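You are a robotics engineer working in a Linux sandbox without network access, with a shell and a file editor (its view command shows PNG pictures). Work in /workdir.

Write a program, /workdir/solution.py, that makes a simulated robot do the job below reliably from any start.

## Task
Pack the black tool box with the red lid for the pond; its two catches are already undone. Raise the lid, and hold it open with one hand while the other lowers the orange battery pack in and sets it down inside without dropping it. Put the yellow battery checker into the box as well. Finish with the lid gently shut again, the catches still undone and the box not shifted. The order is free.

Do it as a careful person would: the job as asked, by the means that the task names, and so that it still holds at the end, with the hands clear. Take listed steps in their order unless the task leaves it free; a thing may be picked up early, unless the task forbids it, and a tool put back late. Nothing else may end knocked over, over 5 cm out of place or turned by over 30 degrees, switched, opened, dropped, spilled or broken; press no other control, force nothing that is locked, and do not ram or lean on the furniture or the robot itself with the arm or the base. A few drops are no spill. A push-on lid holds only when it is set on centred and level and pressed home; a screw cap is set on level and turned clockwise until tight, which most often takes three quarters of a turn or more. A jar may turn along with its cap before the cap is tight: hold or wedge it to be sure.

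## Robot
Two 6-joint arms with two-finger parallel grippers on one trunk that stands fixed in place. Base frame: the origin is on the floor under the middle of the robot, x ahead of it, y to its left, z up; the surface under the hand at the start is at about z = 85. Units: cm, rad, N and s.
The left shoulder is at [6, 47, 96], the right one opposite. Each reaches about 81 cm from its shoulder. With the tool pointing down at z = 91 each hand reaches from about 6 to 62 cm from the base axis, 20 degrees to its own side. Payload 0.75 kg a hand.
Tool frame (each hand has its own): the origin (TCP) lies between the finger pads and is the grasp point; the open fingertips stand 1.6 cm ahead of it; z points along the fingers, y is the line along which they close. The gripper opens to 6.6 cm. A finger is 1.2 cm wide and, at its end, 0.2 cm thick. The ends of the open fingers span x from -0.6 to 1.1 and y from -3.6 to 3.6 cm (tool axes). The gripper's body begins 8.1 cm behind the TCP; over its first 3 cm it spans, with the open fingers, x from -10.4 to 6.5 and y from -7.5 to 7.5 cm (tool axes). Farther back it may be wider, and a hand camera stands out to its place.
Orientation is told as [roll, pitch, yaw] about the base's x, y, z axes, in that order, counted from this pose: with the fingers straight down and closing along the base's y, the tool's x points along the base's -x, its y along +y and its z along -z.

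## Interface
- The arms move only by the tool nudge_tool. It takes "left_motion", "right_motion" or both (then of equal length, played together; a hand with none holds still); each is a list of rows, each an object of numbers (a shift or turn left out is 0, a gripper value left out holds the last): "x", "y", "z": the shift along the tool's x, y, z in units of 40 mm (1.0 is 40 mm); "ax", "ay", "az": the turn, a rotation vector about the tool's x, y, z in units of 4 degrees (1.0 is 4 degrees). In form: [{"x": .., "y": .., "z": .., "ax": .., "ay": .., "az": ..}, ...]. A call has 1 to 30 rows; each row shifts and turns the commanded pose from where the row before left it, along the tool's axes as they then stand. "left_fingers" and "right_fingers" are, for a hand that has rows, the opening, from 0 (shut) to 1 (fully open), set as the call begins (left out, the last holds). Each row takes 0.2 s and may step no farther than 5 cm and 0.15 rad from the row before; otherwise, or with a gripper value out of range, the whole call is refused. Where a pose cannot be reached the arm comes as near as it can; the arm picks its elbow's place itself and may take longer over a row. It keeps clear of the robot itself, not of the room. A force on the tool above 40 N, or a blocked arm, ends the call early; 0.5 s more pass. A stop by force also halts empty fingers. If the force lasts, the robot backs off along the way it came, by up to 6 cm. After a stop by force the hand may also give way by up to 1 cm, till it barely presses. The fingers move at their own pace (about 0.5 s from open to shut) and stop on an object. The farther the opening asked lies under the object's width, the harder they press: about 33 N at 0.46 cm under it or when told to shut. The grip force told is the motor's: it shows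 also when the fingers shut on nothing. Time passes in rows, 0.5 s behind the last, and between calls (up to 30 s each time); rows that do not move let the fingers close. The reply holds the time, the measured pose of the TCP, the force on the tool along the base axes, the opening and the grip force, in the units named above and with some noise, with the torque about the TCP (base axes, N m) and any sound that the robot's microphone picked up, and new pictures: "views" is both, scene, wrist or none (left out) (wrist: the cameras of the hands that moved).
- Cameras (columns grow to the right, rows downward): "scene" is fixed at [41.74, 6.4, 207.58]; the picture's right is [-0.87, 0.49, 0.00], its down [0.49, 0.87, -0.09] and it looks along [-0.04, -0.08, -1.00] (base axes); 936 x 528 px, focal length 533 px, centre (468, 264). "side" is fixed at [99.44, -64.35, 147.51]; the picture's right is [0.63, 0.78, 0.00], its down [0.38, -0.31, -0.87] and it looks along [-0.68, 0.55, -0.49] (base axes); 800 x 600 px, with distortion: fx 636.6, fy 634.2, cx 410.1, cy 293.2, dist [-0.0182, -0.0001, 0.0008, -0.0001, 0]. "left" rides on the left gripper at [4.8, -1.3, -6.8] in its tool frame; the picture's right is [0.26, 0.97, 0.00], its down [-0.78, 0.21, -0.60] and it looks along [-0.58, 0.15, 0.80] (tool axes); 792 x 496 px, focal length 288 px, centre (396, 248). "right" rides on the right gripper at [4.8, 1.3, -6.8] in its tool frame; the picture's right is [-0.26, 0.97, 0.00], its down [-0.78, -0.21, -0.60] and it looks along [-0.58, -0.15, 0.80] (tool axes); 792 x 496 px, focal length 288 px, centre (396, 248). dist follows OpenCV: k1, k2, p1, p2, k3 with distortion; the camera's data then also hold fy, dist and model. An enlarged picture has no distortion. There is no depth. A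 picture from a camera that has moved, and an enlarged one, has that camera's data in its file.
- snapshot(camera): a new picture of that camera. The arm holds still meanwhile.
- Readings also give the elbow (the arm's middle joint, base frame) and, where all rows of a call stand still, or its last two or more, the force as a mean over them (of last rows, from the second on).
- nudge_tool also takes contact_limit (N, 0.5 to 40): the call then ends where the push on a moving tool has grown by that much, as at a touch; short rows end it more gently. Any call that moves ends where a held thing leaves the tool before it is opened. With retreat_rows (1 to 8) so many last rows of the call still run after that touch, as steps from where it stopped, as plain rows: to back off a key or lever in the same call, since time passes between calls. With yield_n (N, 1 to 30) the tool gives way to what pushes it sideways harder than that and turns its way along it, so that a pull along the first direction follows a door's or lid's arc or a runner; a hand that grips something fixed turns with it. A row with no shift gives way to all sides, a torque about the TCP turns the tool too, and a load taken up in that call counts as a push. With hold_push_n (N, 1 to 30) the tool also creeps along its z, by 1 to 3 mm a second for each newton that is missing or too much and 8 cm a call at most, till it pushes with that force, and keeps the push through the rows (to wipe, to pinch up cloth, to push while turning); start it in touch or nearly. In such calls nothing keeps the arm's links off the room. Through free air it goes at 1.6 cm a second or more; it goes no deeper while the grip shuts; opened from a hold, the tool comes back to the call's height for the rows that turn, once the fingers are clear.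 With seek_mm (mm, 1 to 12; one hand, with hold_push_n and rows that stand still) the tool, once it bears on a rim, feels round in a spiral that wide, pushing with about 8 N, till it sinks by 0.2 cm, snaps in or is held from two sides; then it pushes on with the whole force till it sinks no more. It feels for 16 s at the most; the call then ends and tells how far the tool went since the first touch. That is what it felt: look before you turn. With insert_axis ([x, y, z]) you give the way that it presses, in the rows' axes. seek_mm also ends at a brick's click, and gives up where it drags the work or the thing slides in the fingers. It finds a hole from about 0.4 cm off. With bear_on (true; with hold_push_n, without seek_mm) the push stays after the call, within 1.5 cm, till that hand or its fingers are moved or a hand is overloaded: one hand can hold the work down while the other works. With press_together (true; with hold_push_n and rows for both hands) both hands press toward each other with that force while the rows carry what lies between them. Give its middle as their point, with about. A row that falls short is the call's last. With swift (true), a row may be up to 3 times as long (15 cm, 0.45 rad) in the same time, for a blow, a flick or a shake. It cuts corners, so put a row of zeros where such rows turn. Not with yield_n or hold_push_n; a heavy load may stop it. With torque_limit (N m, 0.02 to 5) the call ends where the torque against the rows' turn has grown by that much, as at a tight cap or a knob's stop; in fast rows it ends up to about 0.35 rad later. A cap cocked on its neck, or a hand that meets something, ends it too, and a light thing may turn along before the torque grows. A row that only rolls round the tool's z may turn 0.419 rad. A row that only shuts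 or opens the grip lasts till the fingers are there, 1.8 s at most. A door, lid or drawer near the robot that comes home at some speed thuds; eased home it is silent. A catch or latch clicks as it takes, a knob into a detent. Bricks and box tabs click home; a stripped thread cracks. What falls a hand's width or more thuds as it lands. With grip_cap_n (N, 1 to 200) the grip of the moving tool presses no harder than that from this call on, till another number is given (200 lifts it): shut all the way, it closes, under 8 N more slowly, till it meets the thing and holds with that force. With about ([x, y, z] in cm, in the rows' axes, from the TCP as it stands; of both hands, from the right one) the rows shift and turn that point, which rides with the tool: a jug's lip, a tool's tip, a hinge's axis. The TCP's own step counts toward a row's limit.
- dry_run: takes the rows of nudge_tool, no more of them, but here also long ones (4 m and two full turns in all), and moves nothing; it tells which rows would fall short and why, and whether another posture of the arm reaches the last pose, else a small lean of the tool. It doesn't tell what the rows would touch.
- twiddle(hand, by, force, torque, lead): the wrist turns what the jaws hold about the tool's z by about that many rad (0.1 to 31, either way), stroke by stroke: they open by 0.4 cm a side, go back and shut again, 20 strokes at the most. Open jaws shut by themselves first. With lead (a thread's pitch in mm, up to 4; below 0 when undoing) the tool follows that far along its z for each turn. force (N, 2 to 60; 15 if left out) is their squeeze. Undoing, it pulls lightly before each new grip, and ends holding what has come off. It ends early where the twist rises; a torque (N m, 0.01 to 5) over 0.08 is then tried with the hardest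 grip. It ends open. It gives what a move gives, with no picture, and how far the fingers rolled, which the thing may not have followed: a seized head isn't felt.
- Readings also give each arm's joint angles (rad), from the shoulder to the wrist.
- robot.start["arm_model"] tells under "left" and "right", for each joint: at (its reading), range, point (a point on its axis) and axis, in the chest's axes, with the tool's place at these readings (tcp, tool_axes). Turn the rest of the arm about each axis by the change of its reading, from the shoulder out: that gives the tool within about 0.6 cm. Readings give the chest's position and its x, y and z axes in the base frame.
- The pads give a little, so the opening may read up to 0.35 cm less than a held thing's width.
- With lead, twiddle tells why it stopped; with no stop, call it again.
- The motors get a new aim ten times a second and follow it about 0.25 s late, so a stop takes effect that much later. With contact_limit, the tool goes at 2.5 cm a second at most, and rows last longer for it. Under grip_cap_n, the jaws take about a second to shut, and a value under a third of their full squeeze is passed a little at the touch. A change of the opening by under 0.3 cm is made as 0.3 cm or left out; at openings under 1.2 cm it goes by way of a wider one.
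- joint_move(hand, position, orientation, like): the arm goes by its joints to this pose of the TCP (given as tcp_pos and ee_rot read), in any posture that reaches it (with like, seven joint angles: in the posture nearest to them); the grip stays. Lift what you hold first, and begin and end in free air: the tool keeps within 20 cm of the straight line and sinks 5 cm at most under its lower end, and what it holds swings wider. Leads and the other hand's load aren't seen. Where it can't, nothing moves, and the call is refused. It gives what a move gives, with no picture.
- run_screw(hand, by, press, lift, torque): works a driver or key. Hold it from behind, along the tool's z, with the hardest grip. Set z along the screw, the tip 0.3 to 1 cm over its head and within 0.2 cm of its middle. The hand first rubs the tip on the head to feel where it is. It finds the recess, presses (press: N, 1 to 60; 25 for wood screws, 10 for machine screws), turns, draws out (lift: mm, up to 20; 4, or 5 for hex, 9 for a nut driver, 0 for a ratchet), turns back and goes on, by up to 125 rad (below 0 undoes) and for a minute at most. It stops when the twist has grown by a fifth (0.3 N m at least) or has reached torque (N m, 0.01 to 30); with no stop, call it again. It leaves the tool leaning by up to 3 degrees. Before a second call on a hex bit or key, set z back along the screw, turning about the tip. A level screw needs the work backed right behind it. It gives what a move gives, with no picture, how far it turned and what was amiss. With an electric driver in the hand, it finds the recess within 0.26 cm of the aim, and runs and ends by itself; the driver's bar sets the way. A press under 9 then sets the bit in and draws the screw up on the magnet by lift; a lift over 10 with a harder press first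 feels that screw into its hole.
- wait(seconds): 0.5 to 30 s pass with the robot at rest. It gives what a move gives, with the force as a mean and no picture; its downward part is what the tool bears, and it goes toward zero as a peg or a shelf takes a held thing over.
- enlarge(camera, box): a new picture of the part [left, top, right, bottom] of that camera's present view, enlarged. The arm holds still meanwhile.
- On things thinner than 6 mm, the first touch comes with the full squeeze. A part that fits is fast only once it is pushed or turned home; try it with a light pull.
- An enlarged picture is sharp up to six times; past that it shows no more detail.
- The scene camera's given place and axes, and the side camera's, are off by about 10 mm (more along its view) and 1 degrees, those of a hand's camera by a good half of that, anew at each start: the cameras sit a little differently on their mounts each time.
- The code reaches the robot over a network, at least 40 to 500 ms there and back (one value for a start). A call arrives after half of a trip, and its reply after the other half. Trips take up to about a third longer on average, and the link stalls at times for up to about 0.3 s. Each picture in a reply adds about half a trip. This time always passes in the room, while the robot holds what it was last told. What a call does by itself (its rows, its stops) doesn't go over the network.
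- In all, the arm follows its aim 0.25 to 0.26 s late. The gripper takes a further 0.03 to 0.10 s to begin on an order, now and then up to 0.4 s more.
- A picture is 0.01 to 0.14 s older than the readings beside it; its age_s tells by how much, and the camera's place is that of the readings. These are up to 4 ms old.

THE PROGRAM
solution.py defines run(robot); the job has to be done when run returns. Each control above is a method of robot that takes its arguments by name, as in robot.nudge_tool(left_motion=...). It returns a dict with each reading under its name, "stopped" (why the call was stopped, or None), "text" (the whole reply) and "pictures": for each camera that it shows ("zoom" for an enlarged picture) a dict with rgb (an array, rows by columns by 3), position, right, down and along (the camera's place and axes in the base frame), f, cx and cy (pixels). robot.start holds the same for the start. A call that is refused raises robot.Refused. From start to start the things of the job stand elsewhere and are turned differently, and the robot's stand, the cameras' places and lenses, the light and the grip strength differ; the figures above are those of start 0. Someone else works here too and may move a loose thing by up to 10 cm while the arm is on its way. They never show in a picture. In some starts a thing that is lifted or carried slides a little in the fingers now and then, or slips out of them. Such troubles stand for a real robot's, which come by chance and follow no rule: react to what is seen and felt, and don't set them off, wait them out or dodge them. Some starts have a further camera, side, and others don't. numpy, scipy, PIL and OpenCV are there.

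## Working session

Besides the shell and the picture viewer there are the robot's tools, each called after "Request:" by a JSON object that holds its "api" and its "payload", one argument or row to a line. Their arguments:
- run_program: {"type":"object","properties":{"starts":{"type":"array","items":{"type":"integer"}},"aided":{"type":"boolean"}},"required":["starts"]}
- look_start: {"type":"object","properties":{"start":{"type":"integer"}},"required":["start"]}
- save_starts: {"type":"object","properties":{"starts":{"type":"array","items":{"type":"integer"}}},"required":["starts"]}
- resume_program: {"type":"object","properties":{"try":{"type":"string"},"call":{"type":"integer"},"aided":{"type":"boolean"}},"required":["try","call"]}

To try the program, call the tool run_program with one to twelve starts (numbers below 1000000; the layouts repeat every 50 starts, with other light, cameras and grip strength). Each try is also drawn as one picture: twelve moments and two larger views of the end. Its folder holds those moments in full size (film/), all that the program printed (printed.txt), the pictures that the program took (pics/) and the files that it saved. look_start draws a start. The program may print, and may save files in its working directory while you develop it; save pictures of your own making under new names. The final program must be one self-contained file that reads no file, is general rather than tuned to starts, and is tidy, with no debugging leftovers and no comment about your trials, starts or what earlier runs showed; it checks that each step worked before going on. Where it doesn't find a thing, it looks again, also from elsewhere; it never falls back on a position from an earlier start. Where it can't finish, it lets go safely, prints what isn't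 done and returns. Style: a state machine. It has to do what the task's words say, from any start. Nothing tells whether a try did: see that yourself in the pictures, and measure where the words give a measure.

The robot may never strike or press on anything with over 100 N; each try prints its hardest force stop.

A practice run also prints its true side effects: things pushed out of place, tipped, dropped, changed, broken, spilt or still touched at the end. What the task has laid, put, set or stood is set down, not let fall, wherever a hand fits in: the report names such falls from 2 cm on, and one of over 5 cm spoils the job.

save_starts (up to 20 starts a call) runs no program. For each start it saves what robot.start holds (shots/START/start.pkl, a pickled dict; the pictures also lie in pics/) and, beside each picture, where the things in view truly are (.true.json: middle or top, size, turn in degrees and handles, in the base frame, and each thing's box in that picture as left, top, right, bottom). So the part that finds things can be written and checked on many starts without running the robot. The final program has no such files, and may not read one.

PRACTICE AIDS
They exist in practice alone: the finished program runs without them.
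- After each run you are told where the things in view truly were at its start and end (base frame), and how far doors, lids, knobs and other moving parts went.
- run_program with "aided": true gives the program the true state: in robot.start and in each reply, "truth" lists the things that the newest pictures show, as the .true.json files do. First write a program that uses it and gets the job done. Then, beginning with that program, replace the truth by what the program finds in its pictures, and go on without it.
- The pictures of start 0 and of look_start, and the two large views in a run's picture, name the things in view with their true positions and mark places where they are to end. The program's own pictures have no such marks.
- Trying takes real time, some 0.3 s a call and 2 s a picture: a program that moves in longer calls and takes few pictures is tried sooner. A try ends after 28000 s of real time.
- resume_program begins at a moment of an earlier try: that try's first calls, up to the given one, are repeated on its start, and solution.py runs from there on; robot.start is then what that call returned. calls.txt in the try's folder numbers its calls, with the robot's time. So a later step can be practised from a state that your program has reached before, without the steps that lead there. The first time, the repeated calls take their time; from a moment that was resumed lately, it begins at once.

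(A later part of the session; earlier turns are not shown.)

Request:
{"api": "run_program", "payload": {
  "starts": [167,267,259,225,213,353,308,183,136,137],
  "aided": true
}}

```text
start 167: the program ran to its end; ended at 380 s after 212 calls; force stops 0; side effects: none; picture: runs/029_start167/film.png
truly, at the start (base frame, cm): tool box lid middle [42.0, -0.7, 101.7], turned to -0.0 degrees (shut 0.0, open 105.0); radio battery pack middle [43.3, -30.8, 87.5], turned -84.0 degrees; tool box middle [42.0, -0.9, 91.1], turned 2.0 degrees; battery checker middle [44.4, 30.5, 86.5], turned 174.0 degrees; vice jaw middle [28.0, -62.0, 92.0], slid to 0.0 (shut 0.0, open 8.0); vice screw bar middle [20.5, -62.0, 89.6], turned to 0.0 degrees (shut 0.0, open 200.0); left tool box catch middle [31.2, -13.6, 93.7], turned to 100.0 degrees (shut 0.0, open 100.0); brass nut middle [60.2, -49.6, 86.6], turned 2.0 degrees; steel parts dish middle [60.0, -53.0, 87.1], turned -90.0 degrees; tray power lead middle [61.2, 30.5, 92.1], turned to 0.0 degrees (shut 0.0, open -25.0); rudder servo wheel middle [65.8, 34.3, 95.4], turned to 0.0 degrees (shut 0.0, open 45.0); hull end cap middle [58.5, 60.0, 85.8], turned -90.0 degrees; brass nut middle [62.2, -50.0, 86.6], turned -90.0 degrees; deck hatch plate middle [60.0, -36.0, 85.3], turned -90.0 degrees; rudder push rod middle [69.6, 48.4, 95.9], slid to -0.0 (shut 0.0, open 0.7); brass nut middle [63.0, -54.1, 86.6], turned -21.0 degrees
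truly, at the end (base frame, cm): tool box lid middle [42.0, -1.5, 101.7], turned to -0.0 degrees (shut 0.0, open 105.0); radio battery pack middle [45.2, 1.0, 87.9], turned -126.0 degrees; tool box middle [42.0, -1.7, 91.1], turned 1.0 degrees; battery checker middle [35.1, 1.2, 86.9], turned 57.0 degrees; vice jaw middle [28.0, -62.0, 92.0], slid to 0.0 (shut 0.0, open 8.0); vice screw bar middle [20.5, -62.0, 89.6], turned to 0.0 degrees (shut 0.0, open 200.0); left tool box catch middle [31.0, -14.2, 93.7], turned to 100.0 degrees (shut 0.0, open 100.0); brass nut middle [60.2, -49.6, 86.6], turned 2.0 degrees; tray power lead middle [61.2, 30.5, 92.1], turned to 0.0 degrees (shut 0.0, open -25.0); steel parts dish middle [60.0, -53.0, 87.1], turned -90.0 degrees; rudder servo wheel middle [65.8, 34.3, 95.4], turned to 0.0 degrees (shut 0.0, open 45.0); hull end cap middle [58.5, 60.0, 85.8], turned -90.0 degrees; brass nut middle [62.2, -50.0, 86.6], turned -90.0 degrees; rudder push rod middle [69.6, 48.4, 95.9], slid to -0.0 (shut 0.0, open 0.7); deck hatch plate middle [60.0, -36.0, 85.3], turned -90.0 degrees
truly, parts that move: tool box lid turns from 0 (shut) to 105 (open) degrees: -0 at the start, -0 to 81.3 on the way, -0 at the end; vice jaw slides from 0 (shut) to 80 (open) mm: 0 at the start, 0 to 0 on the way, 0 at the end; vice screw bar turns from 0 (shut) to 200 (open) degrees: 0 at the start, 0 to 0 on the way, 0 at the end; left tool box catch turns from 0 (shut) to 100 (open) degrees: 100 at the start, 100 to 100 on the way, 100 at the end; tray power lead turns from 0 (shut) to -25 (open) degrees: 0 at the start, 0 to 0 on the way, 0 at the end; rudder servo wheel turns from 0 (shut) to 45 (open) degrees: 0 at the start, 0 to 0 on the way, 0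 at the end; rudder push rod slides from 0 (shut) to 7 (open) mm: -0 at the start, -0 to -0 on the way, -0 at the end; right tool box catch turns from 0 (shut) to 100 (open) degrees: 100 at the start, 100 to 100 on the way, 100 at the end
The box is packed and shut.

start 267: the program ran to its end; ended at 402 s after 210 calls; force stops 0; side effects: none; picture: runs/029_start267/film.png
truly, at the start (base frame, cm): tool box lid middle [42.0, -0.7, 101.7], turned to -0.0 degrees (shut 0.0, open 105.0); radio battery pack middle [43.3, -30.8, 87.5], turned -84.0 degrees; tool box middle [42.0, -0.9, 91.1], turned 2.0 degrees; battery checker middle [44.4, 30.5, 86.5], turned 174.0 degrees; vice jaw middle [28.0, -62.0, 92.0], slid to 0.0 (shut 0.0, open 8.0); vice screw bar middle [20.5, -62.0, 89.6], turned to 0.0 degrees (shut 0.0, open 200.0); left tool box catch middle [31.2, -13.6, 93.7], turned to 100.0 degrees (shut 0.0, open 100.0); brass nut middle [60.2, -49.6, 86.6], turned 2.0 degrees; steel parts dish middle [60.0, -53.0, 87.1], turned -90.0 degrees; tray power lead middle [61.2, 30.5, 92.1], turned to 0.0 degrees (shut 0.0, open -25.0); rudder servo wheel middle [65.8, 34.3, 95.4], turned to 0.0 degrees (shut 0.0, open 45.0); hull end cap middle [58.5, 60.0, 85.8], turned -90.0 degrees; brass nut middle [62.2, -50.0, 86.6], turned -90.0 degrees; deck hatch plate middle [60.0, -36.0, 85.3], turned -90.0 degrees; rudder push rod middle [69.6, 48.4, 95.9], slid to -0.0 (shut 0.0, open 0.7); brass nut middle [63.4, -51.8, 86.6], turned -67.0 degrees
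truly, at the end (base frame, cm): tool box lid middle [42.2, -0.9, 101.7], turned to -0.0 degrees (shut 0.0, open 105.0); radio battery pack middle [45.8, 1.2, 87.9], turned -135.0 degrees; tool box middle [42.2, -1.1, 91.1], turned 2.0 degrees; battery checker middle [35.9, 1.7, 86.9], turned 61.0 degrees; vice jaw middle [28.0, -62.0, 92.0], slid to 0.0 (shut 0.0, open 8.0); vice screw bar middle [20.5, -62.0, 89.6], turned to 0.0 degrees (shut 0.0, open 200.0); left tool box catch middle [31.4, -13.9, 93.7], turned to 100.0 degrees (shut 0.0, open 100.0); brass nut middle [60.2, -49.6, 86.6], turned 2.0 degrees; tray power lead middle [61.2, 30.5, 92.1], turned to 0.0 degrees (shut 0.0, open -25.0); steel parts dish middle [60.0, -53.0, 87.1], turned -90.0 degrees; hull end cap middle [58.5, 60.0, 85.8], turned -90.0 degrees; rudder servo wheel middle [65.8, 34.3, 95.4], turned to 0.0 degrees (shut 0.0, open 45.0); brass nut middle [62.2, -50.0, 86.6], turned -90.0 degrees; rudder push rod middle [69.6, 48.4, 95.9], slid to -0.0 (shut 0.0, open 0.7); deck hatch plate middle [60.0, -36.0, 85.3], turned -90.0 degrees
truly, parts that move: tool box lid turns from 0 (shut) to 105 (open) degrees: -0 at the start, -0 to 80 on the way, -0 at the end; vice jaw slides from 0 (shut) to 80 (open) mm: 0 at the start, 0 to 0 on the way, 0 at the end; vice screw bar turns from 0 (shut) to 200 (open) degrees: 0 at the start, 0 to 0 on the way, 0 at the end; left tool box catch turns from 0 (shut) to 100 (open) degrees: 100 at the start, 100 to 100 on the way, 100 at the end; tray power lead turns from 0 (shut) to -25 (open) degrees: 0 at the start, 0 to 0 on the way, 0 at the end; rudder servo wheel turns from 0 (shut) to 45 (open) degrees: 0 at the start, 0 to 0 on the way, 0 at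 the end; rudder push rod slides from 0 (shut) to 7 (open) mm: -0 at the start, -0 to -0 on the way, -0 at the end; right tool box catch turns from 0 (shut) to 100 (open) degrees: 100 at the start, 100 to 100 on the way, 100 at the end
The box is packed and shut.

start 259: the program ran to its end; ended at 396 s after 214 calls; force stops 0; side effects: none; picture: runs/029_start259/film.png
truly, at the start (base frame, cm): tool box lid middle [43.1, -3.9, 101.7], turned to -0.0 degrees (shut 0.0, open 105.0); radio battery pack middle [45.9, -26.4, 87.5], turned 47.0 degrees; tool box middle [43.1, -4.1, 91.1], turned 6.0 degrees; battery checker middle [35.9, 36.5, 86.5], turned -43.0 degrees; vice jaw middle [28.0, -62.0, 92.0], slid to 0.0 (shut 0.0, open 8.0); vice screw bar middle [20.5, -62.0, 89.6], turned to 0.0 degrees (shut 0.0, open 200.0); left tool box catch middle [33.2, -17.5, 93.7], turned to 100.0 degrees (shut 0.0, open 100.0); brass nut middle [60.2, -49.6, 86.6], turned 2.0 degrees; tray power lead middle [61.2, 30.5, 92.1], turned to 0.0 degrees (shut 0.0, open -25.0); steel parts dish middle [60.0, -53.0, 87.1], turned -90.0 degrees; rudder servo wheel middle [65.8, 34.3, 95.4], turned to 0.0 degrees (shut 0.0, open 45.0); hull end cap middle [58.5, 60.0, 85.8], turned -90.0 degrees; deck hatch plate middle [60.0, -36.0, 85.3], turned -90.0 degrees; rudder push rod middle [69.6, 48.4, 95.9], slid to -0.0 (shut 0.0, open 0.7); brass nut middle [63.4, -51.8, 86.6], turned -67.0 degrees; plane servo wheel middle [68.2, 35.7, 95.3], turned to -0.0 degrees (shut 0.0, open 45.0)
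truly, at the end (base frame, cm): tool box lid middle [43.4, -4.1, 101.7], turned to -0.0 degrees (shut 0.0, open 105.0); radio battery pack middle [42.7, -1.4, 87.9], turned 61.0 degrees; tool box middle [43.4, -4.3, 91.1], turned 6.0 degrees; battery checker middle [32.2, -3.0, 86.9], turned 129.0 degrees; vice jaw middle [28.0, -62.0, 92.0], slid to 0.0 (shut 0.0, open 8.0); vice screw bar middle [20.5, -62.0, 89.6], turned to 0.0 degrees (shut 0.0, open 200.0); left tool box catch middle [33.5, -17.7, 93.7], turned to 100.0 degrees (shut 0.0, open 100.0); tray power lead middle [61.2, 30.5, 92.1], turned to 0.0 degrees (shut 0.0, open -25.0); brass nut middle [60.2, -49.6, 86.6], turned 2.0 degrees; rudder servo wheel middle [65.8, 34.3, 95.4], turned to 0.0 degrees (shut 0.0, open 45.0); hull end cap middle [58.5, 60.0, 85.8], turned -90.0 degrees; steel parts dish middle [60.0, -53.0, 87.1], turned -90.0 degrees; rudder push rod middle [69.6, 48.4, 95.9], slid to -0.0 (shut 0.0, open 0.7); plane servo wheel middle [68.2, 35.7, 95.3], turned to -0.0 degrees (shut 0.0, open 45.0); deck hatch plate middle [60.0, -36.0, 85.3], turned -90.0 degrees
truly, parts that move: tool box lid turns from 0 (shut) to 105 (open) degrees: -0 at the start, -0 to 80.1 on the way, -0 at the end; vice jaw slides from 0 (shut) to 80 (open) mm: 0 at the start, 0 to 0 on the way, 0 at the end; vice screw bar turns from 0 (shut) to 200 (open) degrees: 0 at the start, 0 to 0 on the way, 0 at the end; left tool box catch turns from 0 (shut) to 100 (open) degrees: 100 at the start, 100 to 100 on the way, 100 at the end; tray power lead turns from 0 (shut) to -25 (open) degrees: 0 at the start, 0 to 0 on the way, 0 at the end; rudder servo wheel turns from 0 (shut) to 45 (open) degrees: 0 at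 the start, 0 to 0 on the way, 0 at the end; rudder push rod slides from 0 (shut) to 7 (open) mm: -0 at the start, -0 to -0 on the way, -0 at the end; plane servo wheel turns from 0 (shut) to 45 (open) degrees: -0 at the start, -0 to -0 on the way, -0 at the end
The box is packed and shut.

start 225: the program ran to its end; ended at 394 s after 214 calls; force stops 0; side effects: none; picture: runs/029_start225/film.png
truly, at the start (base frame, cm): tool box lid middle [42.4, -4.3, 101.7], turned to -0.0 degrees (shut 0.0, open 105.0); radio battery pack middle [43.1, -22.7, 87.5], turned -100.0 degrees; tool box middle [42.3, -4.1, 91.1], turned -170.0 degrees; battery checker middle [50.8, 29.1, 86.5], turned -80.0 degrees; vice jaw middle [28.0, -62.0, 92.0], slid to 0.0 (shut 0.0, open 8.0); vice screw bar middle [20.5, -62.0, 89.6], turned to 0.0 degrees (shut 0.0, open 200.0); brass nut middle [60.2, -49.6, 86.6], turned 2.0 degrees; tray power lead middle [61.2, 30.5, 92.1], turned to 0.0 degrees (shut 0.0, open -25.0); steel parts dish middle [60.0, -53.0, 87.1], turned -90.0 degrees; rudder servo wheel middle [65.8, 34.3, 95.4], turned to 0.0 degrees (shut 0.0, open 45.0); hull end cap middle [58.5, 60.0, 85.8], turned -90.0 degrees; deck hatch plate middle [60.0, -36.0, 85.3], turned -90.0 degrees; rudder push rod middle [69.6, 48.4, 95.9], slid to -0.0 (shut 0.0, open 0.7); plane servo wheel middle [68.2, 35.7, 95.3], turned to -0.0 degrees (shut 0.0, open 45.0)
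truly, at the end (base frame, cm): tool box lid middle [42.3, -3.7, 101.7], turned to -0.0 degrees (shut 0.0, open 105.0); tool box middle [42.3, -3.5, 91.1], turned -170.0 degrees; battery checker middle [43.9, -5.6, 86.9], turned -49.0 degrees; vice jaw middle [28.0, -62.0, 92.0], slid to 0.0 (shut 0.0, open 8.0); vice screw bar middle [20.5, -62.0, 89.6], turned to 0.0 degrees (shut 0.0, open 200.0); brass nut middle [60.2, -49.6, 86.6], turned 2.0 degrees; steel parts dish middle [60.0, -53.0, 87.1], turned -90.0 degrees; tray power lead middle [61.2, 30.5, 92.1], turned to 0.0 degrees (shut 0.0, open -25.0); rudder servo wheel middle [65.8, 34.3, 95.4], turned to 0.0 degrees (shut 0.0, open 45.0); brass nut middle [62.2, -50.0, 86.6], turned -90.0 degrees; hull end cap middle [58.5, 60.0, 85.8], turned -90.0 degrees; deck hatch plate middle [60.0, -36.0, 85.3], turned -90.0 degrees
truly, parts that move: tool box lid turns from 0 (shut) to 105 (open) degrees: -0 at the start, -0 to 78.9 on the way, -0 at the end; vice jaw slides from 0 (shut) to 80 (open) mm: 0 at the start, 0 to 0 on the way, 0 at the end; vice screw bar turns from 0 (shut) to 200 (open) degrees: 0 at the start, 0 to 0 on the way, 0 at the end; tray power lead turns from 0 (shut) to -25 (open) degrees: 0 at the start, 0 to 0 on the way, 0 at the end; rudder servo wheel turns from 0 (shut) to 45 (open) degrees: 0 at the start, 0 to 0 on the way, 0 at the end; rudder push rod slides from 0 (shut) to 7 (open) mm: -0 at the start, -0 to -0 on the way, -0 at the end; plane servo wheel turns from 0 (shut) to 45 (open) degrees: -0 at the start, -0 to -0 on the way, -0 at the end; left tool box catch turns from 0 (shut) to 100 (open) degrees: 100 at the start, 100 to 100 on the way, 100 at the end
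The box is packed and shut.

start 213: the program ran to its end; ended at 478 s after 268 calls; force stops 0; side effects: none; picture: runs/029_start213/film.png
truly, at the start (base frame, cm): tool box lid middle [39.4, -18.1, 101.7], turned to -0.0 degrees (shut 0.0, open 105.0); radio battery pack middle [44.6, -41.8, 87.5], turned -137.0 degrees; tool box middle [39.4, -17.9, 91.1], turned 174.0 degrees; battery checker middle [31.7, 18.9, 86.5], turned 120.0 degrees; vice jaw middle [23.0, -72.0, 92.0], slid to 0.0 (shut 0.0, open 8.0); hull end cap middle [53.5, 50.0, 85.8], turned -90.0 degrees; vice screw bar middle [15.5, -72.0, 89.6], turned to 0.0 degrees (shut 0.0, open 200.0); deck hatch plate middle [55.0, -46.0, 85.3], turned -90.0 degrees; brass nut middle [55.2, -59.6, 86.6], turned 2.0 degrees; rudder push rod middle [64.6, 38.4, 95.9], slid to -0.0 (shut 0.0, open 0.7); steel parts dish middle [55.0, -63.0, 87.1], turned -90.0 degrees; brass nut middle [57.2, -60.0, 86.6], turned -90.0 degrees; port drive shaft middle [65.2, 44.6, 92.8], turned to -0.0 degrees (shut 0.0, open 360.0); brass nut middle [58.4, -61.8, 86.6], turned -67.0 degrees; rudder servo wheel middle [60.8, 24.3, 95.4], turned to 0.0 degrees (shut 0.0, open 45.0); plane push rod middle [67.8, 38.3, 95.8], slid to -0.0 (shut 0.0, open 0.7)
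truly, at the end (base frame, cm): tool box lid middle [39.4, -18.3, 101.7], turned to -0.0 degrees (shut 0.0, open 105.0); radio battery pack middle [24.7, -20.3, 87.9], turned -137.0 degrees; tool box middle [39.4, -18.1, 91.1], turned 173.0 degrees; battery checker middle [37.5, -21.0, 86.9], turned 111.0 degrees; vice jaw middle [23.0, -72.0, 92.0], slid to 0.0 (shut 0.0, open 8.0); vice screw bar middle [15.5, -72.0, 89.6], turned to 0.0 degrees (shut 0.0, open 200.0); hull end cap middle [53.5, 50.0, 85.8], turned -90.0 degrees; deck hatch plate middle [55.0, -46.0, 85.3], turned -90.0 degrees; brass nut middle [55.2, -59.6, 86.6], turned 2.0 degrees; rudder push rod middle [64.6, 38.4, 95.9], slid to -0.0 (shut 0.0, open 0.7); steel parts dish middle [55.0, -63.0, 87.1], turned -90.0 degrees; brass nut middle [57.2, -60.0, 86.6], turned -90.0 degrees; port drive shaft middle [65.2, 44.6, 92.8], turned to -0.0 degrees (shut 0.0, open 360.0); brass nut middle [58.4, -61.8, 86.6], turned -67.0 degrees; brass nut middle [58.0, -64.1, 86.6], turned -21.0 degrees; rudder servo wheel middle [60.8, 24.3, 95.4], turned to 0.0 degrees (shut 0.0, open 45.0)
truly, parts that move: tool box lid turns from 0 (shut) to 105 (open) degrees: -0 at the start, -0 to 101.3 on the way, -0 at the end; vice jaw slides from 0 (shut) to 80 (open) mm: 0 at the start, 0 to 0 on the way, 0 at the end; vice screw bar turns from 0 (shut) to 200 (open) degrees: 0 at the start, 0 to 0 on the way, 0 at the end; rudder push rod slides from 0 (shut) to 7 (open) mm: -0 at the start, -0 to -0 on the way, -0 at the end; port drive shaft turns from 0 (shut) to 360 (open) degrees: -0 at the start, -0 to -0 on the way, -0 at the end; rudder servo wheel turns from 0 (shut) to 45 (open) degrees: 0 at the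 start, 0 to 0 on the way, 0 at the end; plane push rod slides from 0 (shut) to 7 (open) mm: -0 at the start, -0 to -0 on the way, -0 at the end; right tool box catch turns from 0 (shut) to 100 (open) degrees: 100 at the start, 100 to 100 on the way, 100 at the end
The box is packed and shut.

start 353: the program ran to its end; ended at 517 s after 259 calls; force stops 0; side effects: none; picture: runs/029_start353/film.png
truly, at the start (base frame, cm): tool box lid middle [39.3, -1.6, 101.7], turned to -0.0 degrees (shut 0.0, open 105.0); radio battery pack middle [45.1, -35.7, 87.5], turned -10.0 degrees; tool box middle [39.5, -1.6, 91.1], turned 85.0 degrees; battery checker middle [42.9, 29.5, 86.5], turned -114.0 degrees; vice jaw middle [23.0, -67.0, 92.0], slid to 0.0 (shut 0.0, open 8.0); vice screw bar middle [15.5, -67.0, 89.6], turned to 0.0 degrees (shut 0.0, open 200.0); hull end cap middle [53.5, 55.0, 85.8], turned -90.0 degrees; brass nut middle [55.2, -54.6, 86.6], turned 2.0 degrees; deck hatch plate middle [55.0, -41.0, 85.3], turned -90.0 degrees; rudder push rod middle [64.6, 43.4, 95.9], slid to -0.0 (shut 0.0, open 0.7); steel parts dish middle [55.0, -58.0, 87.1], turned -90.0 degrees; brass nut middle [57.2, -55.0, 86.6], turned -90.0 degrees; rudder servo wheel middle [60.8, 29.3, 95.4], turned to 0.0 degrees (shut 0.0, open 45.0); tray power lead middle [56.2, 25.5, 92.1], turned to 0.0 degrees (shut 0.0, open -25.0); brass nut middle [58.4, -56.8, 86.6], turned -67.0 degrees; port drive shaft middle [65.2, 49.6, 92.8], turned to -0.0 degrees (shut 0.0, open 360.0)
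truly, at the end (base frame, cm): tool box lid middle [39.2, -1.9, 101.7], turned to -0.0 degrees (shut 0.0, open 105.0); radio battery pack middle [35.0, -8.0, 87.9], turned 122.0 degrees; tool box middle [39.4, -1.9, 91.1], turned 85.0 degrees; battery checker middle [37.0, 4.7, 86.9], turned -136.0 degrees; vice jaw middle [23.0, -67.0, 92.0], slid to 0.0 (shut 0.0, open 8.0); vice screw bar middle [15.5, -67.0, 89.6], turned to 0.0 degrees (shut 0.0, open 200.0); brass nut middle [55.2, -54.6, 86.6], turned 2.0 degrees; rudder push rod middle [64.6, 43.4, 95.9], slid to -0.0 (shut 0.0, open 0.7); deck hatch plate middle [55.0, -41.0, 85.3], turned -90.0 degrees; steel parts dish middle [55.0, -58.0, 87.1], turned -90.0 degrees; rudder servo wheel middle [60.8, 29.3, 95.4], turned to 0.0 degrees (shut 0.0, open 45.0); brass nut middle [57.2, -55.0, 86.6], turned -90.0 degrees; tray power lead middle [56.2, 25.5, 92.1], turned to 0.0 degrees (shut 0.0, open -25.0); brass nut middle [58.4, -56.8, 86.6], turned -67.0 degrees; plane servo wheel middle [63.2, 30.7, 95.3], turned to -0.0 degrees (shut 0.0, open 45.0); brass nut middle [58.0, -59.1, 86.6], turned -21.0 degrees
truly, parts that move: tool box lid turns from 0 (shut) to 105 (open) degrees: -0 at the start, -0 to 101.1 on the way, -0 at the end; vice jaw slides from 0 (shut) to 80 (open) mm: 0 at the start, 0 to 0 on the way, 0 at the end; vice screw bar turns from 0 (shut) to 200 (open) degrees: 0 at the start, 0 to 0 on the way, 0 at the end; rudder push rod slides from 0 (shut) to 7 (open) mm: -0 at the start, -0 to -0 on the way, -0 at the end; rudder servo wheel turns from 0 (shut) to 45 (open) degrees: 0 at the start, 0 to 0 on the way, 0 at the end; tray power lead turns from 0 (shut) to -25 (open) degrees: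 0 at the start, 0 to 0 on the way, 0 at the end; port drive shaft turns from 0 (shut) to 360 (open) degrees: -0 at the start, -0 to -0 on the way, -0 at the end; right tool box catch turns from 0 (shut) to 100 (open) degrees: 100 at the start, 100 to 100 on the way, 100 at the end
The box is packed and shut.

start 308: the program ran to its end; ended at 406 s after 214 calls; force stops 0; side effects: none; picture: runs/029_start308/film.png
truly, at the start (base frame, cm): tool box lid middle [38.0, 8.4, 101.7], turned to -0.0 degrees (shut 0.0, open 105.0); radio battery pack middle [35.0, -26.3, 87.5], turned 66.0 degrees; tool box middle [38.2, 8.5, 91.1], turned 98.0 degrees; battery checker middle [30.4, 35.9, 86.5], turned 132.0 degrees; vice jaw middle [23.0, -67.0, 92.0], slid to 0.0 (shut 0.0, open 8.0); vice screw bar middle [15.5, -67.0, 89.6], turned to 0.0 degrees (shut 0.0, open 200.0); hull end cap middle [53.5, 55.0, 85.8], turned -90.0 degrees; right tool box catch middle [49.0, 21.2, 93.7], turned to 100.0 degrees (shut 0.0, open 100.0); brass nut middle [55.2, -54.6, 86.6], turned 2.0 degrees; deck hatch plate middle [55.0, -41.0, 85.3], turned -90.0 degrees; rudder push rod middle [64.6, 43.4, 95.9], slid to -0.0 (shut 0.0, open 0.7); steel parts dish middle [55.0, -58.0, 87.1], turned -90.0 degrees; brass nut middle [57.2, -55.0, 86.6], turned -90.0 degrees; rudder servo wheel middle [60.8, 29.3, 95.4], turned to 0.0 degrees (shut 0.0, open 45.0); tray power lead middle [56.2, 25.5, 92.1], turned to 0.0 degrees (shut 0.0, open -25.0); brass nut middle [58.4, -56.8, 86.6], turned -67.0 degrees
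truly, at the end (base frame, cm): tool box lid middle [38.2, 8.5, 101.7], turned to -0.0 degrees (shut 0.0, open 105.0); radio battery pack middle [35.7, 3.0, 87.9], turned 133.0 degrees; tool box middle [38.4, 8.5, 91.1], turned 97.0 degrees; battery checker middle [34.5, 14.9, 86.9], turned 39.0 degrees; vice jaw middle [23.0, -67.0, 92.0], slid to 0.0 (shut 0.0, open 8.0); vice screw bar middle [15.5, -67.0, 89.6], turned to 0.0 degrees (shut 0.0, open 200.0); hull end cap middle [53.5, 55.0, 85.8], turned -90.0 degrees; right tool box catch middle [49.2, 21.3, 93.7], turned to 100.0 degrees (shut 0.0, open 100.0); brass nut middle [55.2, -54.6, 86.6], turned 2.0 degrees; rudder push rod middle [64.6, 43.4, 95.9], slid to -0.0 (shut 0.0, open 0.7); deck hatch plate middle [55.0, -41.0, 85.3], turned -90.0 degrees; steel parts dish middle [55.0, -58.0, 87.1], turned -90.0 degrees; rudder servo wheel middle [60.8, 29.3, 95.4], turned to 0.0 degrees (shut 0.0, open 45.0); brass nut middle [57.2, -55.0, 86.6], turned -90.0 degrees; tray power lead middle [56.2, 25.5, 92.1], turned to 0.0 degrees (shut 0.0, open -25.0); plane servo wheel middle [63.2, 30.7, 95.3], turned to -0.0 degrees (shut 0.0, open 45.0)
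truly, parts that move: tool box lid turns from 0 (shut) to 105 (open) degrees: -0 at the start, -0 to 90.3 on the way, -0 at the end; vice jaw slides from 0 (shut) to 80 (open) mm: 0 at the start, 0 to 0 on the way, 0 at the end; vice screw bar turns from 0 (shut) to 200 (open) degrees: 0 at the start, 0 to 0 on the way, 0 at the end; right tool box catch turns from 0 (shut) to 100 (open) degrees: 100 at the start, 100 to 100 on the way, 100 at the end; rudder push rod slides from 0 (shut) to 7 (open) mm: -0 at the start, -0 to -0 on the way, -0 at the end; rudder servo wheel turns from 0 (shut) to 45 (open) degrees: 0 at the start, 0 to 0 on the way, 0 at the end; tray power lead turns from 0 (shut) to -25 (open) degrees: 0 at the start, 0 to 0 on the way, 0 at the end; plane servo wheel turns from 0 (shut) to 45 (open) degrees: -0 at the start, -0 to -0 on the way, -0 at the end
The box is packed and shut.

start 183: the program ran to its end; ended at 477 s after 279 calls; force stops 0; side effects: none; picture: runs/029_start183/film.png
truly, at the start (base frame, cm): tool box lid middle [39.6, 2.2, 101.7], turned to -0.0 degrees (shut 0.0, open 105.0); radio battery pack middle [30.3, -23.6, 87.5], turned -57.0 degrees; tool box middle [39.8, 2.2, 91.1], turned 86.0 degrees; battery checker middle [38.7, 42.5, 86.5], turned 104.0 degrees; vice jaw middle [23.0, -67.0, 92.0], slid to 0.0 (shut 0.0, open 8.0); vice screw bar middle [15.5, -67.0, 89.6], turned to 0.0 degrees (shut 0.0, open 200.0); hull end cap middle [53.5, 55.0, 85.8], turned -90.0 degrees; brass nut middle [55.2, -54.6, 86.6], turned 2.0 degrees; deck hatch plate middle [55.0, -41.0, 85.3], turned -90.0 degrees; rudder push rod middle [64.6, 43.4, 95.9], slid to -0.0 (shut 0.0, open 0.7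); steel parts dish middle [55.0, -58.0, 87.1], turned -90.0 degrees; brass nut middle [57.2, -55.0, 86.6], turned -90.0 degrees; rudder servo wheel middle [60.8, 29.3, 95.4], turned to 0.0 degrees (shut 0.0, open 45.0); tray power lead middle [56.2, 25.5, 92.1], turned to 0.0 degrees (shut 0.0, open -25.0); brass nut middle [58.4, -56.8, 86.6], turned -67.0 degrees; port drive shaft middle [65.2, 49.6, 92.8], turned to -0.0 degrees (shut 0.0, open 360.0)
truly, at the end (base frame, cm): tool box lid middle [39.5, 1.9, 101.7], turned to -0.0 degrees (shut 0.0, open 105.0); radio battery pack middle [35.0, -1.6, 87.9], turned -54.0 degrees; tool box middle [39.7, 1.8, 91.1], turned 86.0 degrees; battery checker middle [36.7, 8.5, 86.9], turned -133.0 degrees; vice jaw middle [23.0, -67.0, 92.0], slid to 0.0 (shut 0.0, open 8.0); vice screw bar middle [15.5, -67.0, 89.6], turned to 0.0 degrees (shut 0.0, open 200.0); hull end cap middle [53.5, 55.0, 85.8], turned -90.0 degrees; brass nut middle [55.2, -54.6, 86.6], turned 2.0 degrees; rudder push rod middle [64.6, 43.4, 95.9], slid to -0.0 (shut 0.0, open 0.7); deck hatch plate middle [55.0, -41.0, 85.3], turned -90.0 degrees; steel parts dish middle [55.0, -58.0, 87.1], turned -90.0 degrees; rudder servo wheel middle [60.8, 29.3, 95.4], turned to 0.0 degrees (shut 0.0, open 45.0); brass nut middle [57.2, -55.0, 86.6], turned -90.0 degrees; tray power lead middle [56.2, 25.5, 92.1], turned to 0.0 degrees (shut 0.0, open -25.0); port drive shaft middle [65.2, 49.6, 92.8], turned to -0.0 degrees (shut 0.0, open 360.0); plane servo wheel middle [63.2, 30.7, 95.3], turned to -0.0 degrees (shut 0.0, open 45.0)
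truly, parts that move: tool box lid turns from 0 (shut) to 105 (open) degrees: -0 at the start, -0 to 102.3 on the way, -0 at the end; vice jaw slides from 0 (shut) to 80 (open) mm: 0 at the start, 0 to 0 on the way, 0 at the end; vice screw bar turns from 0 (shut) to 200 (open) degrees: 0 at the start, 0 to 0 on the way, 0 at the end; rudder push rod slides from 0 (shut) to 7 (open) mm: -0 at the start, -0 to -0 on the way, -0 at the end; rudder servo wheel turns from 0 (shut) to 45 (open) degrees: 0 at the start, 0 to 0 on the way, 0 at the end; tray power lead turns from 0 (shut) to -25 (open) degrees: 0 at the start, 0 to 0 on the way, 0 at the end; port drive shaft turns from 0 (shut) to 360 (open) degrees: -0 at the start, -0 to -0 on the way, -0 at the end; right tool box catch turns from 0 (shut) to 100 (open) degrees: 100 at the start, 100 to 100 on the way, 100 at the end
The lid isn't gently shut with the box in its place; it is lifted and lowered again.
The box is packed and shut.

start 136: the program ran to its end; ended at 425 s after 231 calls; force stops 0; side effects: none; picture: runs/029_start136/film.png
truly, at the start (base frame, cm): tool box lid middle [38.2, -3.9, 101.7], turned to -0.0 degrees (shut 0.0, open 105.0); radio battery pack middle [43.8, -33.0, 87.5], turned -177.0 degrees; tool box middle [38.0, -3.9, 91.1], turned -86.0 degrees; battery checker middle [26.8, 22.8, 86.5], turned 8.0 degrees; vice jaw middle [23.0, -72.0, 92.0], slid to 0.0 (shut 0.0, open 8.0); hull end cap middle [53.5, 50.0, 85.8], turned -90.0 degrees; right tool box catch middle [26.5, -16.0, 93.7], turned to 100.0 degrees (shut 0.0, open 100.0); vice screw bar middle [15.5, -72.0, 89.6], turned to 0.0 degrees (shut 0.0, open 200.0); deck hatch plate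 middle [55.0, -46.0, 85.3], turned -90.0 degrees; brass nut middle [55.2, -59.6, 86.6], turned 2.0 degrees; rudder push rod middle [64.6, 38.4, 95.9], slid to -0.0 (shut 0.0, open 0.7); steel parts dish middle [55.0, -63.0, 87.1], turned -90.0 degrees; brass nut middle [57.2, -60.0, 86.6], turned -90.0 degrees; port drive shaft middle [65.2, 44.6, 92.8], turned to -0.0 degrees (shut 0.0, open 360.0); brass nut middle [58.4, -61.8, 86.6], turned -67.0 degrees; rudder servo wheel middle [60.8, 24.3, 95.4], turned to 0.0 degrees (shut 0.0, open 45.0)
truly, at the end (base frame, cm): tool box lid middle [38.2, -3.8, 101.7], turned to -0.0 degrees (shut 0.0, open 105.0); radio battery pack middle [42.7, -13.8, 87.9], turned 150.0 degrees; tool box middle [38.0, -3.8, 91.1], turned -86.0 degrees; battery checker middle [34.8, 0.8, 86.9], turned -120.0 degrees; vice jaw middle [23.0, -72.0, 92.0], slid to 0.0 (shut 0.0, open 8.0); right tool box catch middle [26.5, -15.9, 93.7], turned to 100.0 degrees (shut 0.0, open 100.0); hull end cap middle [53.5, 50.0, 85.8], turned -90.0 degrees; vice screw bar middle [15.5, -72.0, 89.6], turned to 0.0 degrees (shut 0.0, open 200.0); deck hatch plate middle [55.0, -46.0, 85.3], turned -90.0 degrees; brass nut middle [55.2, -59.6, 86.6], turned 2.0 degrees; rudder push rod middle [64.6, 38.4, 95.9], slid to -0.0 (shut 0.0, open 0.7); steel parts dish middle [55.0, -63.0, 87.1], turned -90.0 degrees; brass nut middle [57.2, -60.0, 86.6], turned -90.0 degrees; port drive shaft middle [65.2, 44.6, 92.8], turned to -0.0 degrees (shut 0.0, open 360.0); brass nut middle [58.4, -61.8, 86.6], turned -67.0 degrees; rudder servo wheel middle [60.8, 24.3, 95.4], turned to 0.0 degrees (shut 0.0, open 45.0)
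truly, parts that move: tool box lid turns from 0 (shut) to 105 (open) degrees: -0 at the start, -0 to 93.6 on the way, -0 at the end; vice jaw slides from 0 (shut) to 80 (open) mm: 0 at the start, 0 to 0 on the way, 0 at the end; right tool box catch turns from 0 (shut) to 100 (open) degrees: 100 at the start, 100 to 100 on the way, 100 at the end; vice screw bar turns from 0 (shut) to 200 (open) degrees: 0 at the start, 0 to 0 on the way, 0 at the end; rudder push rod slides from 0 (shut) to 7 (open) mm: -0 at the start, -0 to -0 on the way, -0 at the end; port drive shaft turns from 0 (shut) to 360 (open) degrees: -0 at the start, -0 to -0 on the way, -0 at the end; rudder servo wheel turns from 0 (shut) to 45 (open) degrees: 0 at the start, 0 to 0 on the way, 0 at the end; left tool box catch turns from 0 (shut) to 100 (open) degrees: 100 at the start, 100 to 100 on the way, 100 at the end
The box is packed and shut.

start 137: the program ran to its end; ended at 497 s after 239 calls; force stops 0; side effects: none; picture: runs/029_start137/film.png
truly, at the start (base frame, cm): tool box lid middle [33.1, 2.3, 101.7], turned to -0.0 degrees (shut 0.0, open 105.0); radio battery pack middle [37.3, -27.2, 87.5], turned 169.0 degrees; tool box middle [33.3, 2.4, 91.1], turned 105.0 degrees; battery checker middle [44.7, 38.0, 86.5], turned -40.0 degrees; vice jaw middle [23.0, -67.0, 92.0], slid to 0.0 (shut 0.0, open 8.0); vice screw bar middle [15.5, -67.0, 89.6], turned to 0.0 degrees (shut 0.0, open 200.0); hull end cap middle [53.5, 55.0, 85.8], turned -90.0 degrees; brass nut middle [55.2, -54.6, 86.6], turned 2.0 degrees; right tool box catch middle [42.4, 16.4, 93.7], turned to 100.0 degrees (shut 0.0, open 100.0); deck hatch plate middle [55.0,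 -41.0, 85.3], turned -90.0 degrees; rudder push rod middle [64.6, 43.4, 95.9], slid to -0.0 (shut 0.0, open 0.7); steel parts dish middle [55.0, -58.0, 87.1], turned -90.0 degrees; brass nut middle [57.2, -55.0, 86.6], turned -90.0 degrees; rudder servo wheel middle [60.8, 29.3, 95.4], turned to 0.0 degrees (shut 0.0, open 45.0); tray power lead middle [56.2, 25.5, 92.1], turned to 0.0 degrees (shut 0.0, open -25.0); brass nut middle [58.4, -56.8, 86.6], turned -67.0 degrees
truly, at the end (base frame, cm): tool box lid middle [33.4, 2.5, 101.7], turned to -0.0 degrees (shut 0.0, open 105.0); radio battery pack middle [32.4, -4.6, 87.9], turned 138.0 degrees; tool box middle [33.6, 2.5, 91.1], turned 106.0 degrees; battery checker middle [29.4, 7.7, 86.9], turned 57.0 degrees; vice jaw middle [23.0, -67.0, 92.0], slid to 0.0 (shut 0.0, open 8.0); vice screw bar middle [15.5, -67.0, 89.6], turned to 0.0 degrees (shut 0.0, open 200.0); hull end cap middle [53.5, 55.0, 85.8], turned -90.0 degrees; brass nut middle [55.2, -54.6, 86.6], turned 2.0 degrees; right tool box catch middle [42.4, 16.7, 93.7], turned to 100.0 degrees (shut 0.0, open 100.0); deck hatch plate middle [55.0, -41.0, 85.3], turned -90.0 degrees; rudder push rod middle [64.6, 43.4, 95.9], slid to -0.0 (shut 0.0, open 0.7); steel parts dish middle [55.0, -58.0, 87.1], turned -90.0 degrees; brass nut middle [57.2, -55.0, 86.6], turned -90.0 degrees; rudder servo wheel middle [60.8, 29.3, 95.4], turned to 0.0 degrees (shut 0.0, open 45.0); tray power lead middle [56.2, 25.5, 92.1], turned to 0.0 degrees (shut 0.0, open -25.0); brass nut middle [58.4, -56.8, 86.6], turned -67.0 degrees
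truly, parts that move: tool box lid turns from 0 (shut) to 105 (open) degrees: -0 at the start, -0 to 102.9 on the way, -0 at the end; vice jaw slides from 0 (shut) to 80 (open) mm: 0 at the start, 0 to 0 on the way, 0 at the end; vice screw bar turns from 0 (shut) to 200 (open) degrees: 0 at the start, 0 to 0 on the way, 0 at the end; right tool box catch turns from 0 (shut) to 100 (open) degrees: 100 at the start, 100 to 100 on the way, 100 at the end; rudder push rod slides from 0 (shut) to 7 (open) mm: -0 at the start, -0 to -0 on the way, -0 at the end; rudder servo wheel turns from 0 (shut) to 45 (open) degrees: 0 at the start, 0 to 0 on the way, 0 at the end; tray power lead turns from 0 (shut) to -25 (open) degrees: 0 at the start, 0 to 0 on the way, 0 at the end; plane servo wheel turns from 0 (shut) to 45 (open) degrees: -0 at the start, -0 to -0 on the way, -0 at the end
Setback: the checker isn't where it was
The box is packed and shut.
```

```bash
cd /workdir/dev; python3 summ.py 029; grep -v "stow plan\|PARK\|fit \|TEXT" ../runs/029_start225/log.txt | cut -c1-190
```

```text
029_start136 | r+lip, l+side, p↓85.3@80(t1), r+side, c↓85.3@93(t1), l+lip | maxshift 0.4 liderr 4.3 end -0.0 0.0 0.1 0.0 badfits 4 body 18 / 42 calls 231 pics 84 real 712 cpu 55 | The box is packed and shut.
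029_start137 | l+bar, p↓85.6@97(t2), r+bar, MV172, MV173, !#175 the checker isn't where it was, c↓85.2@80(t0) | maxshift 0.9 liderr 1.7 end -0.0 0.34 0.12 1.3 badfits 0 body 33 / 33 calls 239 pics 84 real 745 cpu 49 | The box is packed and shut.
029_start167 | c↓102.8@-0(t1), l+bar, c↓85.3@81(t0), p↓85.2@81(t0) | maxshift 1.3 liderr 0.8 end -0.0 -0.01 -0.8 -0.6 badfits 1 body 0 / 21 calls 212 pics 70 real 577 cpu 42 | The box is packed and shut.
029_start183 | l+bar, p↓85.7@76(t8), r+bar, c↓85.3@102(t0), HEARD 232, l+bar | maxshift 1.1 liderr 1.2 end -0.0 -0.11 -0.4 -0.6 badfits 1 body 33 / 33 calls 279 pics 101 real 750 cpu 47 | The box is packed and shut.
029_start213 | r+bar, DRAW9, p↓103.1@-0(t2), r+bar, p↓85.2@79(t1), c↓85.3@101(t0), DRAW-9.0 | maxshift 9.1 liderr 0.5 end -0.0 0.0 -0.21 -0.6 badfits 0 body 20 / 21 calls 268 pics 94 real 779 cpu 80 | The box is packed and shut.
029_start225 | p↓102.8@-0(t2), r+bar, p↓85.6@78(t0), c↓85.5@78(t0) | maxshift 0.9 liderr 0.8 end -0.0 -0.02 0.6 0.1 badfits 0 body 15 / 18 calls 214 pics 68 real 572 cpu 44 | The box is packed and shut.
029_start259 | c↓102.8@-0(t1), l-bar, c↓85.5@80(t0), p↓85.7@80(t1) | maxshift 0.6 liderr 1.0 end -0.0 0.31 -0.2 0.1 badfits 0 body 14 / 18 calls 214 pics 66 real 591 cpu 40 | The box is packed and shut.
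029_start267 | c↓102.8@-0(t1), l+bar, c↓85.5@79(t0), p↓85.2@78(t0) | maxshift 0.6 liderr 1.5 end -0.0 0.1 -0.3 0.0 badfits 1 body 7 / 18 calls 210 pics 68 real 587 cpu 44 | The box is packed and shut.
029_start308 | l+bar, p↓85.2@78(t0), r+front, c↓85.2@90(t0), l+bar | maxshift 0.6 liderr 1.6 end -0.0 0.2 0.1 0.0 badfits 0 body 26 / 36 calls 214 pics 75 real 660 cpu 49 | The box is packed and shut.
029_start353 | r+bar, c↓85.4@101(t0), l+bar, p↓85.9@81(t0) | maxshift 1.1 liderr 0.9 end -0.0 -0.1 -0.3 0.0 badfits 2 body 30 / 30 calls 259 pics 88 real 770 cpu 41 | The box is packed and shut.
#21 survey box [42.92 -4.01  1.75] true [42.41 -4.5   1.74] off [ 0.2 -0.1 -0.2  1.   0.9  3. ] [-1.3 -0.8  0.1  5.1 -1.1  0.1] [lid -0.0 shift [0. 0.] 0.0]
#21 choose find  [lid -0.0 shift [0. 0.] 0.0]
#23 see_thing False h5.1 L0.0 pack bel [ 43.79 -22.41] 80 true [43.1, -22.7, 87.5] -100.0 tilt 0 foot 85.0 [lid -0.0 shift [0. 0.] 0.0]
#24 see_thing True h5.1 L0.0 pack bel [ 43.64 -22.42] 81 true [43.1, -22.7, 87.5] -100.0 tilt 0 foot 85.0 [lid -0.0 shift [0. 0.] 0.0]
#24 choose find  [lid -0.0 shift [0. 0.] 0.0]
#26 see_thing False h2.2 L0.0 checker bel [51.23 30.02] 100 true [50.8, 29.1, 86.5] -80.0 tilt 0 foot 85.0 [lid -0.0 shift [0. 0.] 0.0]
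#27 see_thing False h2.2 L0.0 checker bel [51.23 30.02] 100 true [50.8, 29.1, 86.5] -80.0 tilt 0 foot 85.0 [lid -0.0 shift [0. 0.] 0.0]
#29 see_thing True h2.2 L0.0 checker bel [50.93 29.53] 100 true [50.8, 29.1, 86.5] -80.0 tilt 0 foot 85.0 [lid -0.0 shift [0. 0.] 0.0]
#29 choose pass_over pack left r+bar 80 [lid -0.0 shift [0. 0.] 0.0]
#32 see_thing True h5.1 L0.0 pack bel [ 43.55 -21.95] 80 true [43.1, -22.7, 87.5] -100.0 tilt 0 foot 85.0 [lid -0.0 shift [0. 0.] 0.0]
#36 see_thing True h5.1 L0.0 pack bel [ 43.42 -22.1 ] 80 true [43.1, -22.7, 87.5] -100.0 tilt 0 foot 85.0 [lid -0.0 shift [0. 0.] 0.0]
#41 see_load [-0.03  0.23] -1 true tilt 0 [lid -0.0 shift [0. 0.] 0.0]
#45 see_load [0.06 0.15] -3 true tilt 0 [lid -0.0 shift [0. 0.] 0.0]
#45 pick True right tilt -22 w 2.74 pack bel [0.06 0.15] -3 true [42.8, -24.9, 95.7] -100.0 tilt 0 foot 93.1 [lid -0.0 shift [0. 0.] 0.0]
#49 see_load [-0.06  0.3 ] -1 true tilt 3 [lid -0.0 shift [0. 0.] 0.0]
#52 leave z 102.79 pack bel [28.03 -3.56] -80 true [27.9, -4.1, 105.6] -80.0 tilt 2 foot 102.9 [lid -0.0 shift [0. 0.] 0.0]
#58 see_thing True h5.1 L18.15 pack bel [28.01 -3.46] 100 true [27.9, -4.0, 105.4] -81.0 tilt 0 foot 102.9 [lid -0.0 shift [0. 0.] 0.0]
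#59 choose fetch pack left r+bar 80 [lid -0.0 shift [0. 0.] 0.0]
#61 see_thing True h5.1 L18.15 pack bel [28.25 -4.03] 100 true [27.9, -4.0, 105.4] -81.0 tilt 0 foot 102.9 [lid -0.0 shift [0. 0.] 0.0]
#65 see_thing True h5.1 L18.15 pack bel [28.21 -3.9 ] 100 true [27.9, -4.0, 105.4] -81.0 tilt 0 foot 102.9 [lid -0.0 shift [0. 0.] 0.0]
#69 see_load [-0.29  0.14] 3 true tilt 0 [lid -0.0 shift [0. 0.] 0.0]
#73 see_load [-0.26  0.15] 2 true tilt 0 [lid -0.0 shift [0. 0.] 0.0]
#73 pick True left tilt 26 w 2.74 pack bel [-0.26  0.15] 2 true [27.5, -1.7, 113.6] -81.0 tilt 0 foot 111.0 [lid -0.0 shift [0. 0.] 0.0]
#86 pinch r+bar w 1.76 err [0.13 0.   0.33] [lid -0.0 shift [ 0.  -0.1] 0.0]
#92 turn_lid r+bar 20 w 1.76 bel lid 18.3 shift [ 0.56 -0.53] -0.7 [lid 19.1 shift [ 0.5  -0.68] -0.6]
#98 turn_lid r+bar 40 w 1.76 bel lid 39.9 shift [ 0.01 -0.07] -0.7 [lid 39.3 shift [ 0.   -0.38] -0.6]
#104 turn_lid r+bar 60 w 1.76 bel lid 58.4 shift [ 0.28 -0.41] 0.3 [lid 58.1 shift [ 0.28 -0.7 ] 0.1]
#111 turn_lid r+bar 80 w 1.79 bel lid 78.3 shift [ 0.34 -0.79] -0.1 [lid 78.4 shift [ 0.2 -0.9] 0.0]
#125 see_load [-0.21  0.21] -0 true tilt 4 [lid 78.1 shift [ 0.2 -0.9] 0.0]
#127 leave z 85.62 pack bel [ 32.63 -10.54] -111 true [32.2, -10.8, 88.0] -111.0 tilt 0 foot 85.4 [lid 78.0 shift [ 0.2 -0.9] 0.0]
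#138 see_thing False h5.1 L0.4 pack bel [ 32.63 -10.54] -111 true [32.2, -10.8, 87.9] -111.0 tilt 0 foot 85.4 [lid 78.0 shift [ 0.2 -0.9] 0.0]
#140 see_thing True h5.1 L0.4 pack bel [ 32.81 -10.19] 69 true [32.2, -10.8, 87.9] -111.0 tilt 0 foot 85.4 [lid 78.0 shift [ 0.2 -0.9] 0.0]
#140 choose raise_lid checker left r+bar 80 [lid 78.0 shift [ 0.2 -0.9] 0.0]
#142 see_thing True h2.2 L0.0 checker bel [50.71 29.43] 100 true [50.8, 29.1, 86.5] -80.0 tilt 0 foot 85.0 [lid 78.1 shift [ 0.2 -0.9] 0.0]
#147 see_thing True h2.2 L0.0 checker bel [50.81 29.4 ] 100 true [50.8, 29.1, 86.5] -80.0 tilt 0 foot 85.0 [lid 78.1 shift [ 0.2 -0.9] 0.0]
#152 see_load [-0.06  0.02] 0 true tilt 0 [lid 78.1 shift [ 0.2 -0.9] 0.0]
#156 see_load [-0.06  0.11] 0 true tilt 0 [lid 78.1 shift [ 0.2 -0.9] 0.0]
#156 pick True left tilt 25 w 5.11 checker bel [-0.06  0.11] 0 true [50.3, 31.3, 94.5] -80.0 tilt 0 foot 93.0 [lid 78.1 shift [ 0.2 -0.9] 0.0]
#169 see_load [-0.08  0.08] 0 true tilt 2 [lid 78.1 shift [ 0.2 -0.9] 0.0]
#171 leave z 85.47 checker bel [44.72 -6.67] -49 true [44.1, -7.0, 86.9] -50.0 tilt 0 foot 85.4 [lid 78.1 shift [ 0.2 -0.9] 0.0]
#181 see_thing False h2.2 L0.4 checker bel [44.72 -6.67] -49 true [44.1, -7.1, 86.9] -50.0 tilt 0 foot 85.4 [lid 78.1 shift [ 0.2 -0.9] 0.0]
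#183 see_thing True h2.2 L0.4 checker bel [44.77 -6.34] 131 true [44.1, -7.1, 86.9] -50.0 tilt 0 foot 85.4 [lid 78.1 shift [ 0.2 -0.9] 0.0]
#183 choose shut  [lid 78.1 shift [ 0.2 -0.9] 0.0]
#189 turn_lid r+bar 54 w 1.82 bel lid 50.6 shift [ 0.03 -0.59] -0.3 [lid 50.2 shift [ 0.  -0.9] 0.0]
#194 turn_lid r+bar 31 w 1.82 bel lid 28.5 shift [ 0.08 -0.5 ] -0.1 [lid 28.6 shift [ 0.1 -0.7] 0.0]
#199 turn_lid r+bar 7 w 1.82 bel lid 7.0 shift [-0.04 -0.1 ] -0.1 [lid 6.9 shift [-0.1 -0.2] 0.0]
#206 ease_home r+bar w 1.82 bel lid 0.2 shift [-0.08  0.63] 0.3 [lid -0.0 shift [-0.02  0.6 ] 0.1]
#211 unpinch r+bar bel lid 0.2 shift [-0.08  0.64] 0.3 [lid -0.0 shift [-0.02  0.6 ] 0.1]
#214 shut bel lid 0.1 shift [-0.07  0.61] 0.4 [lid -0.0 shift [-0.02  0.6 ] 0.1]
calls 214 pics 68 real 572 cpu 44
```

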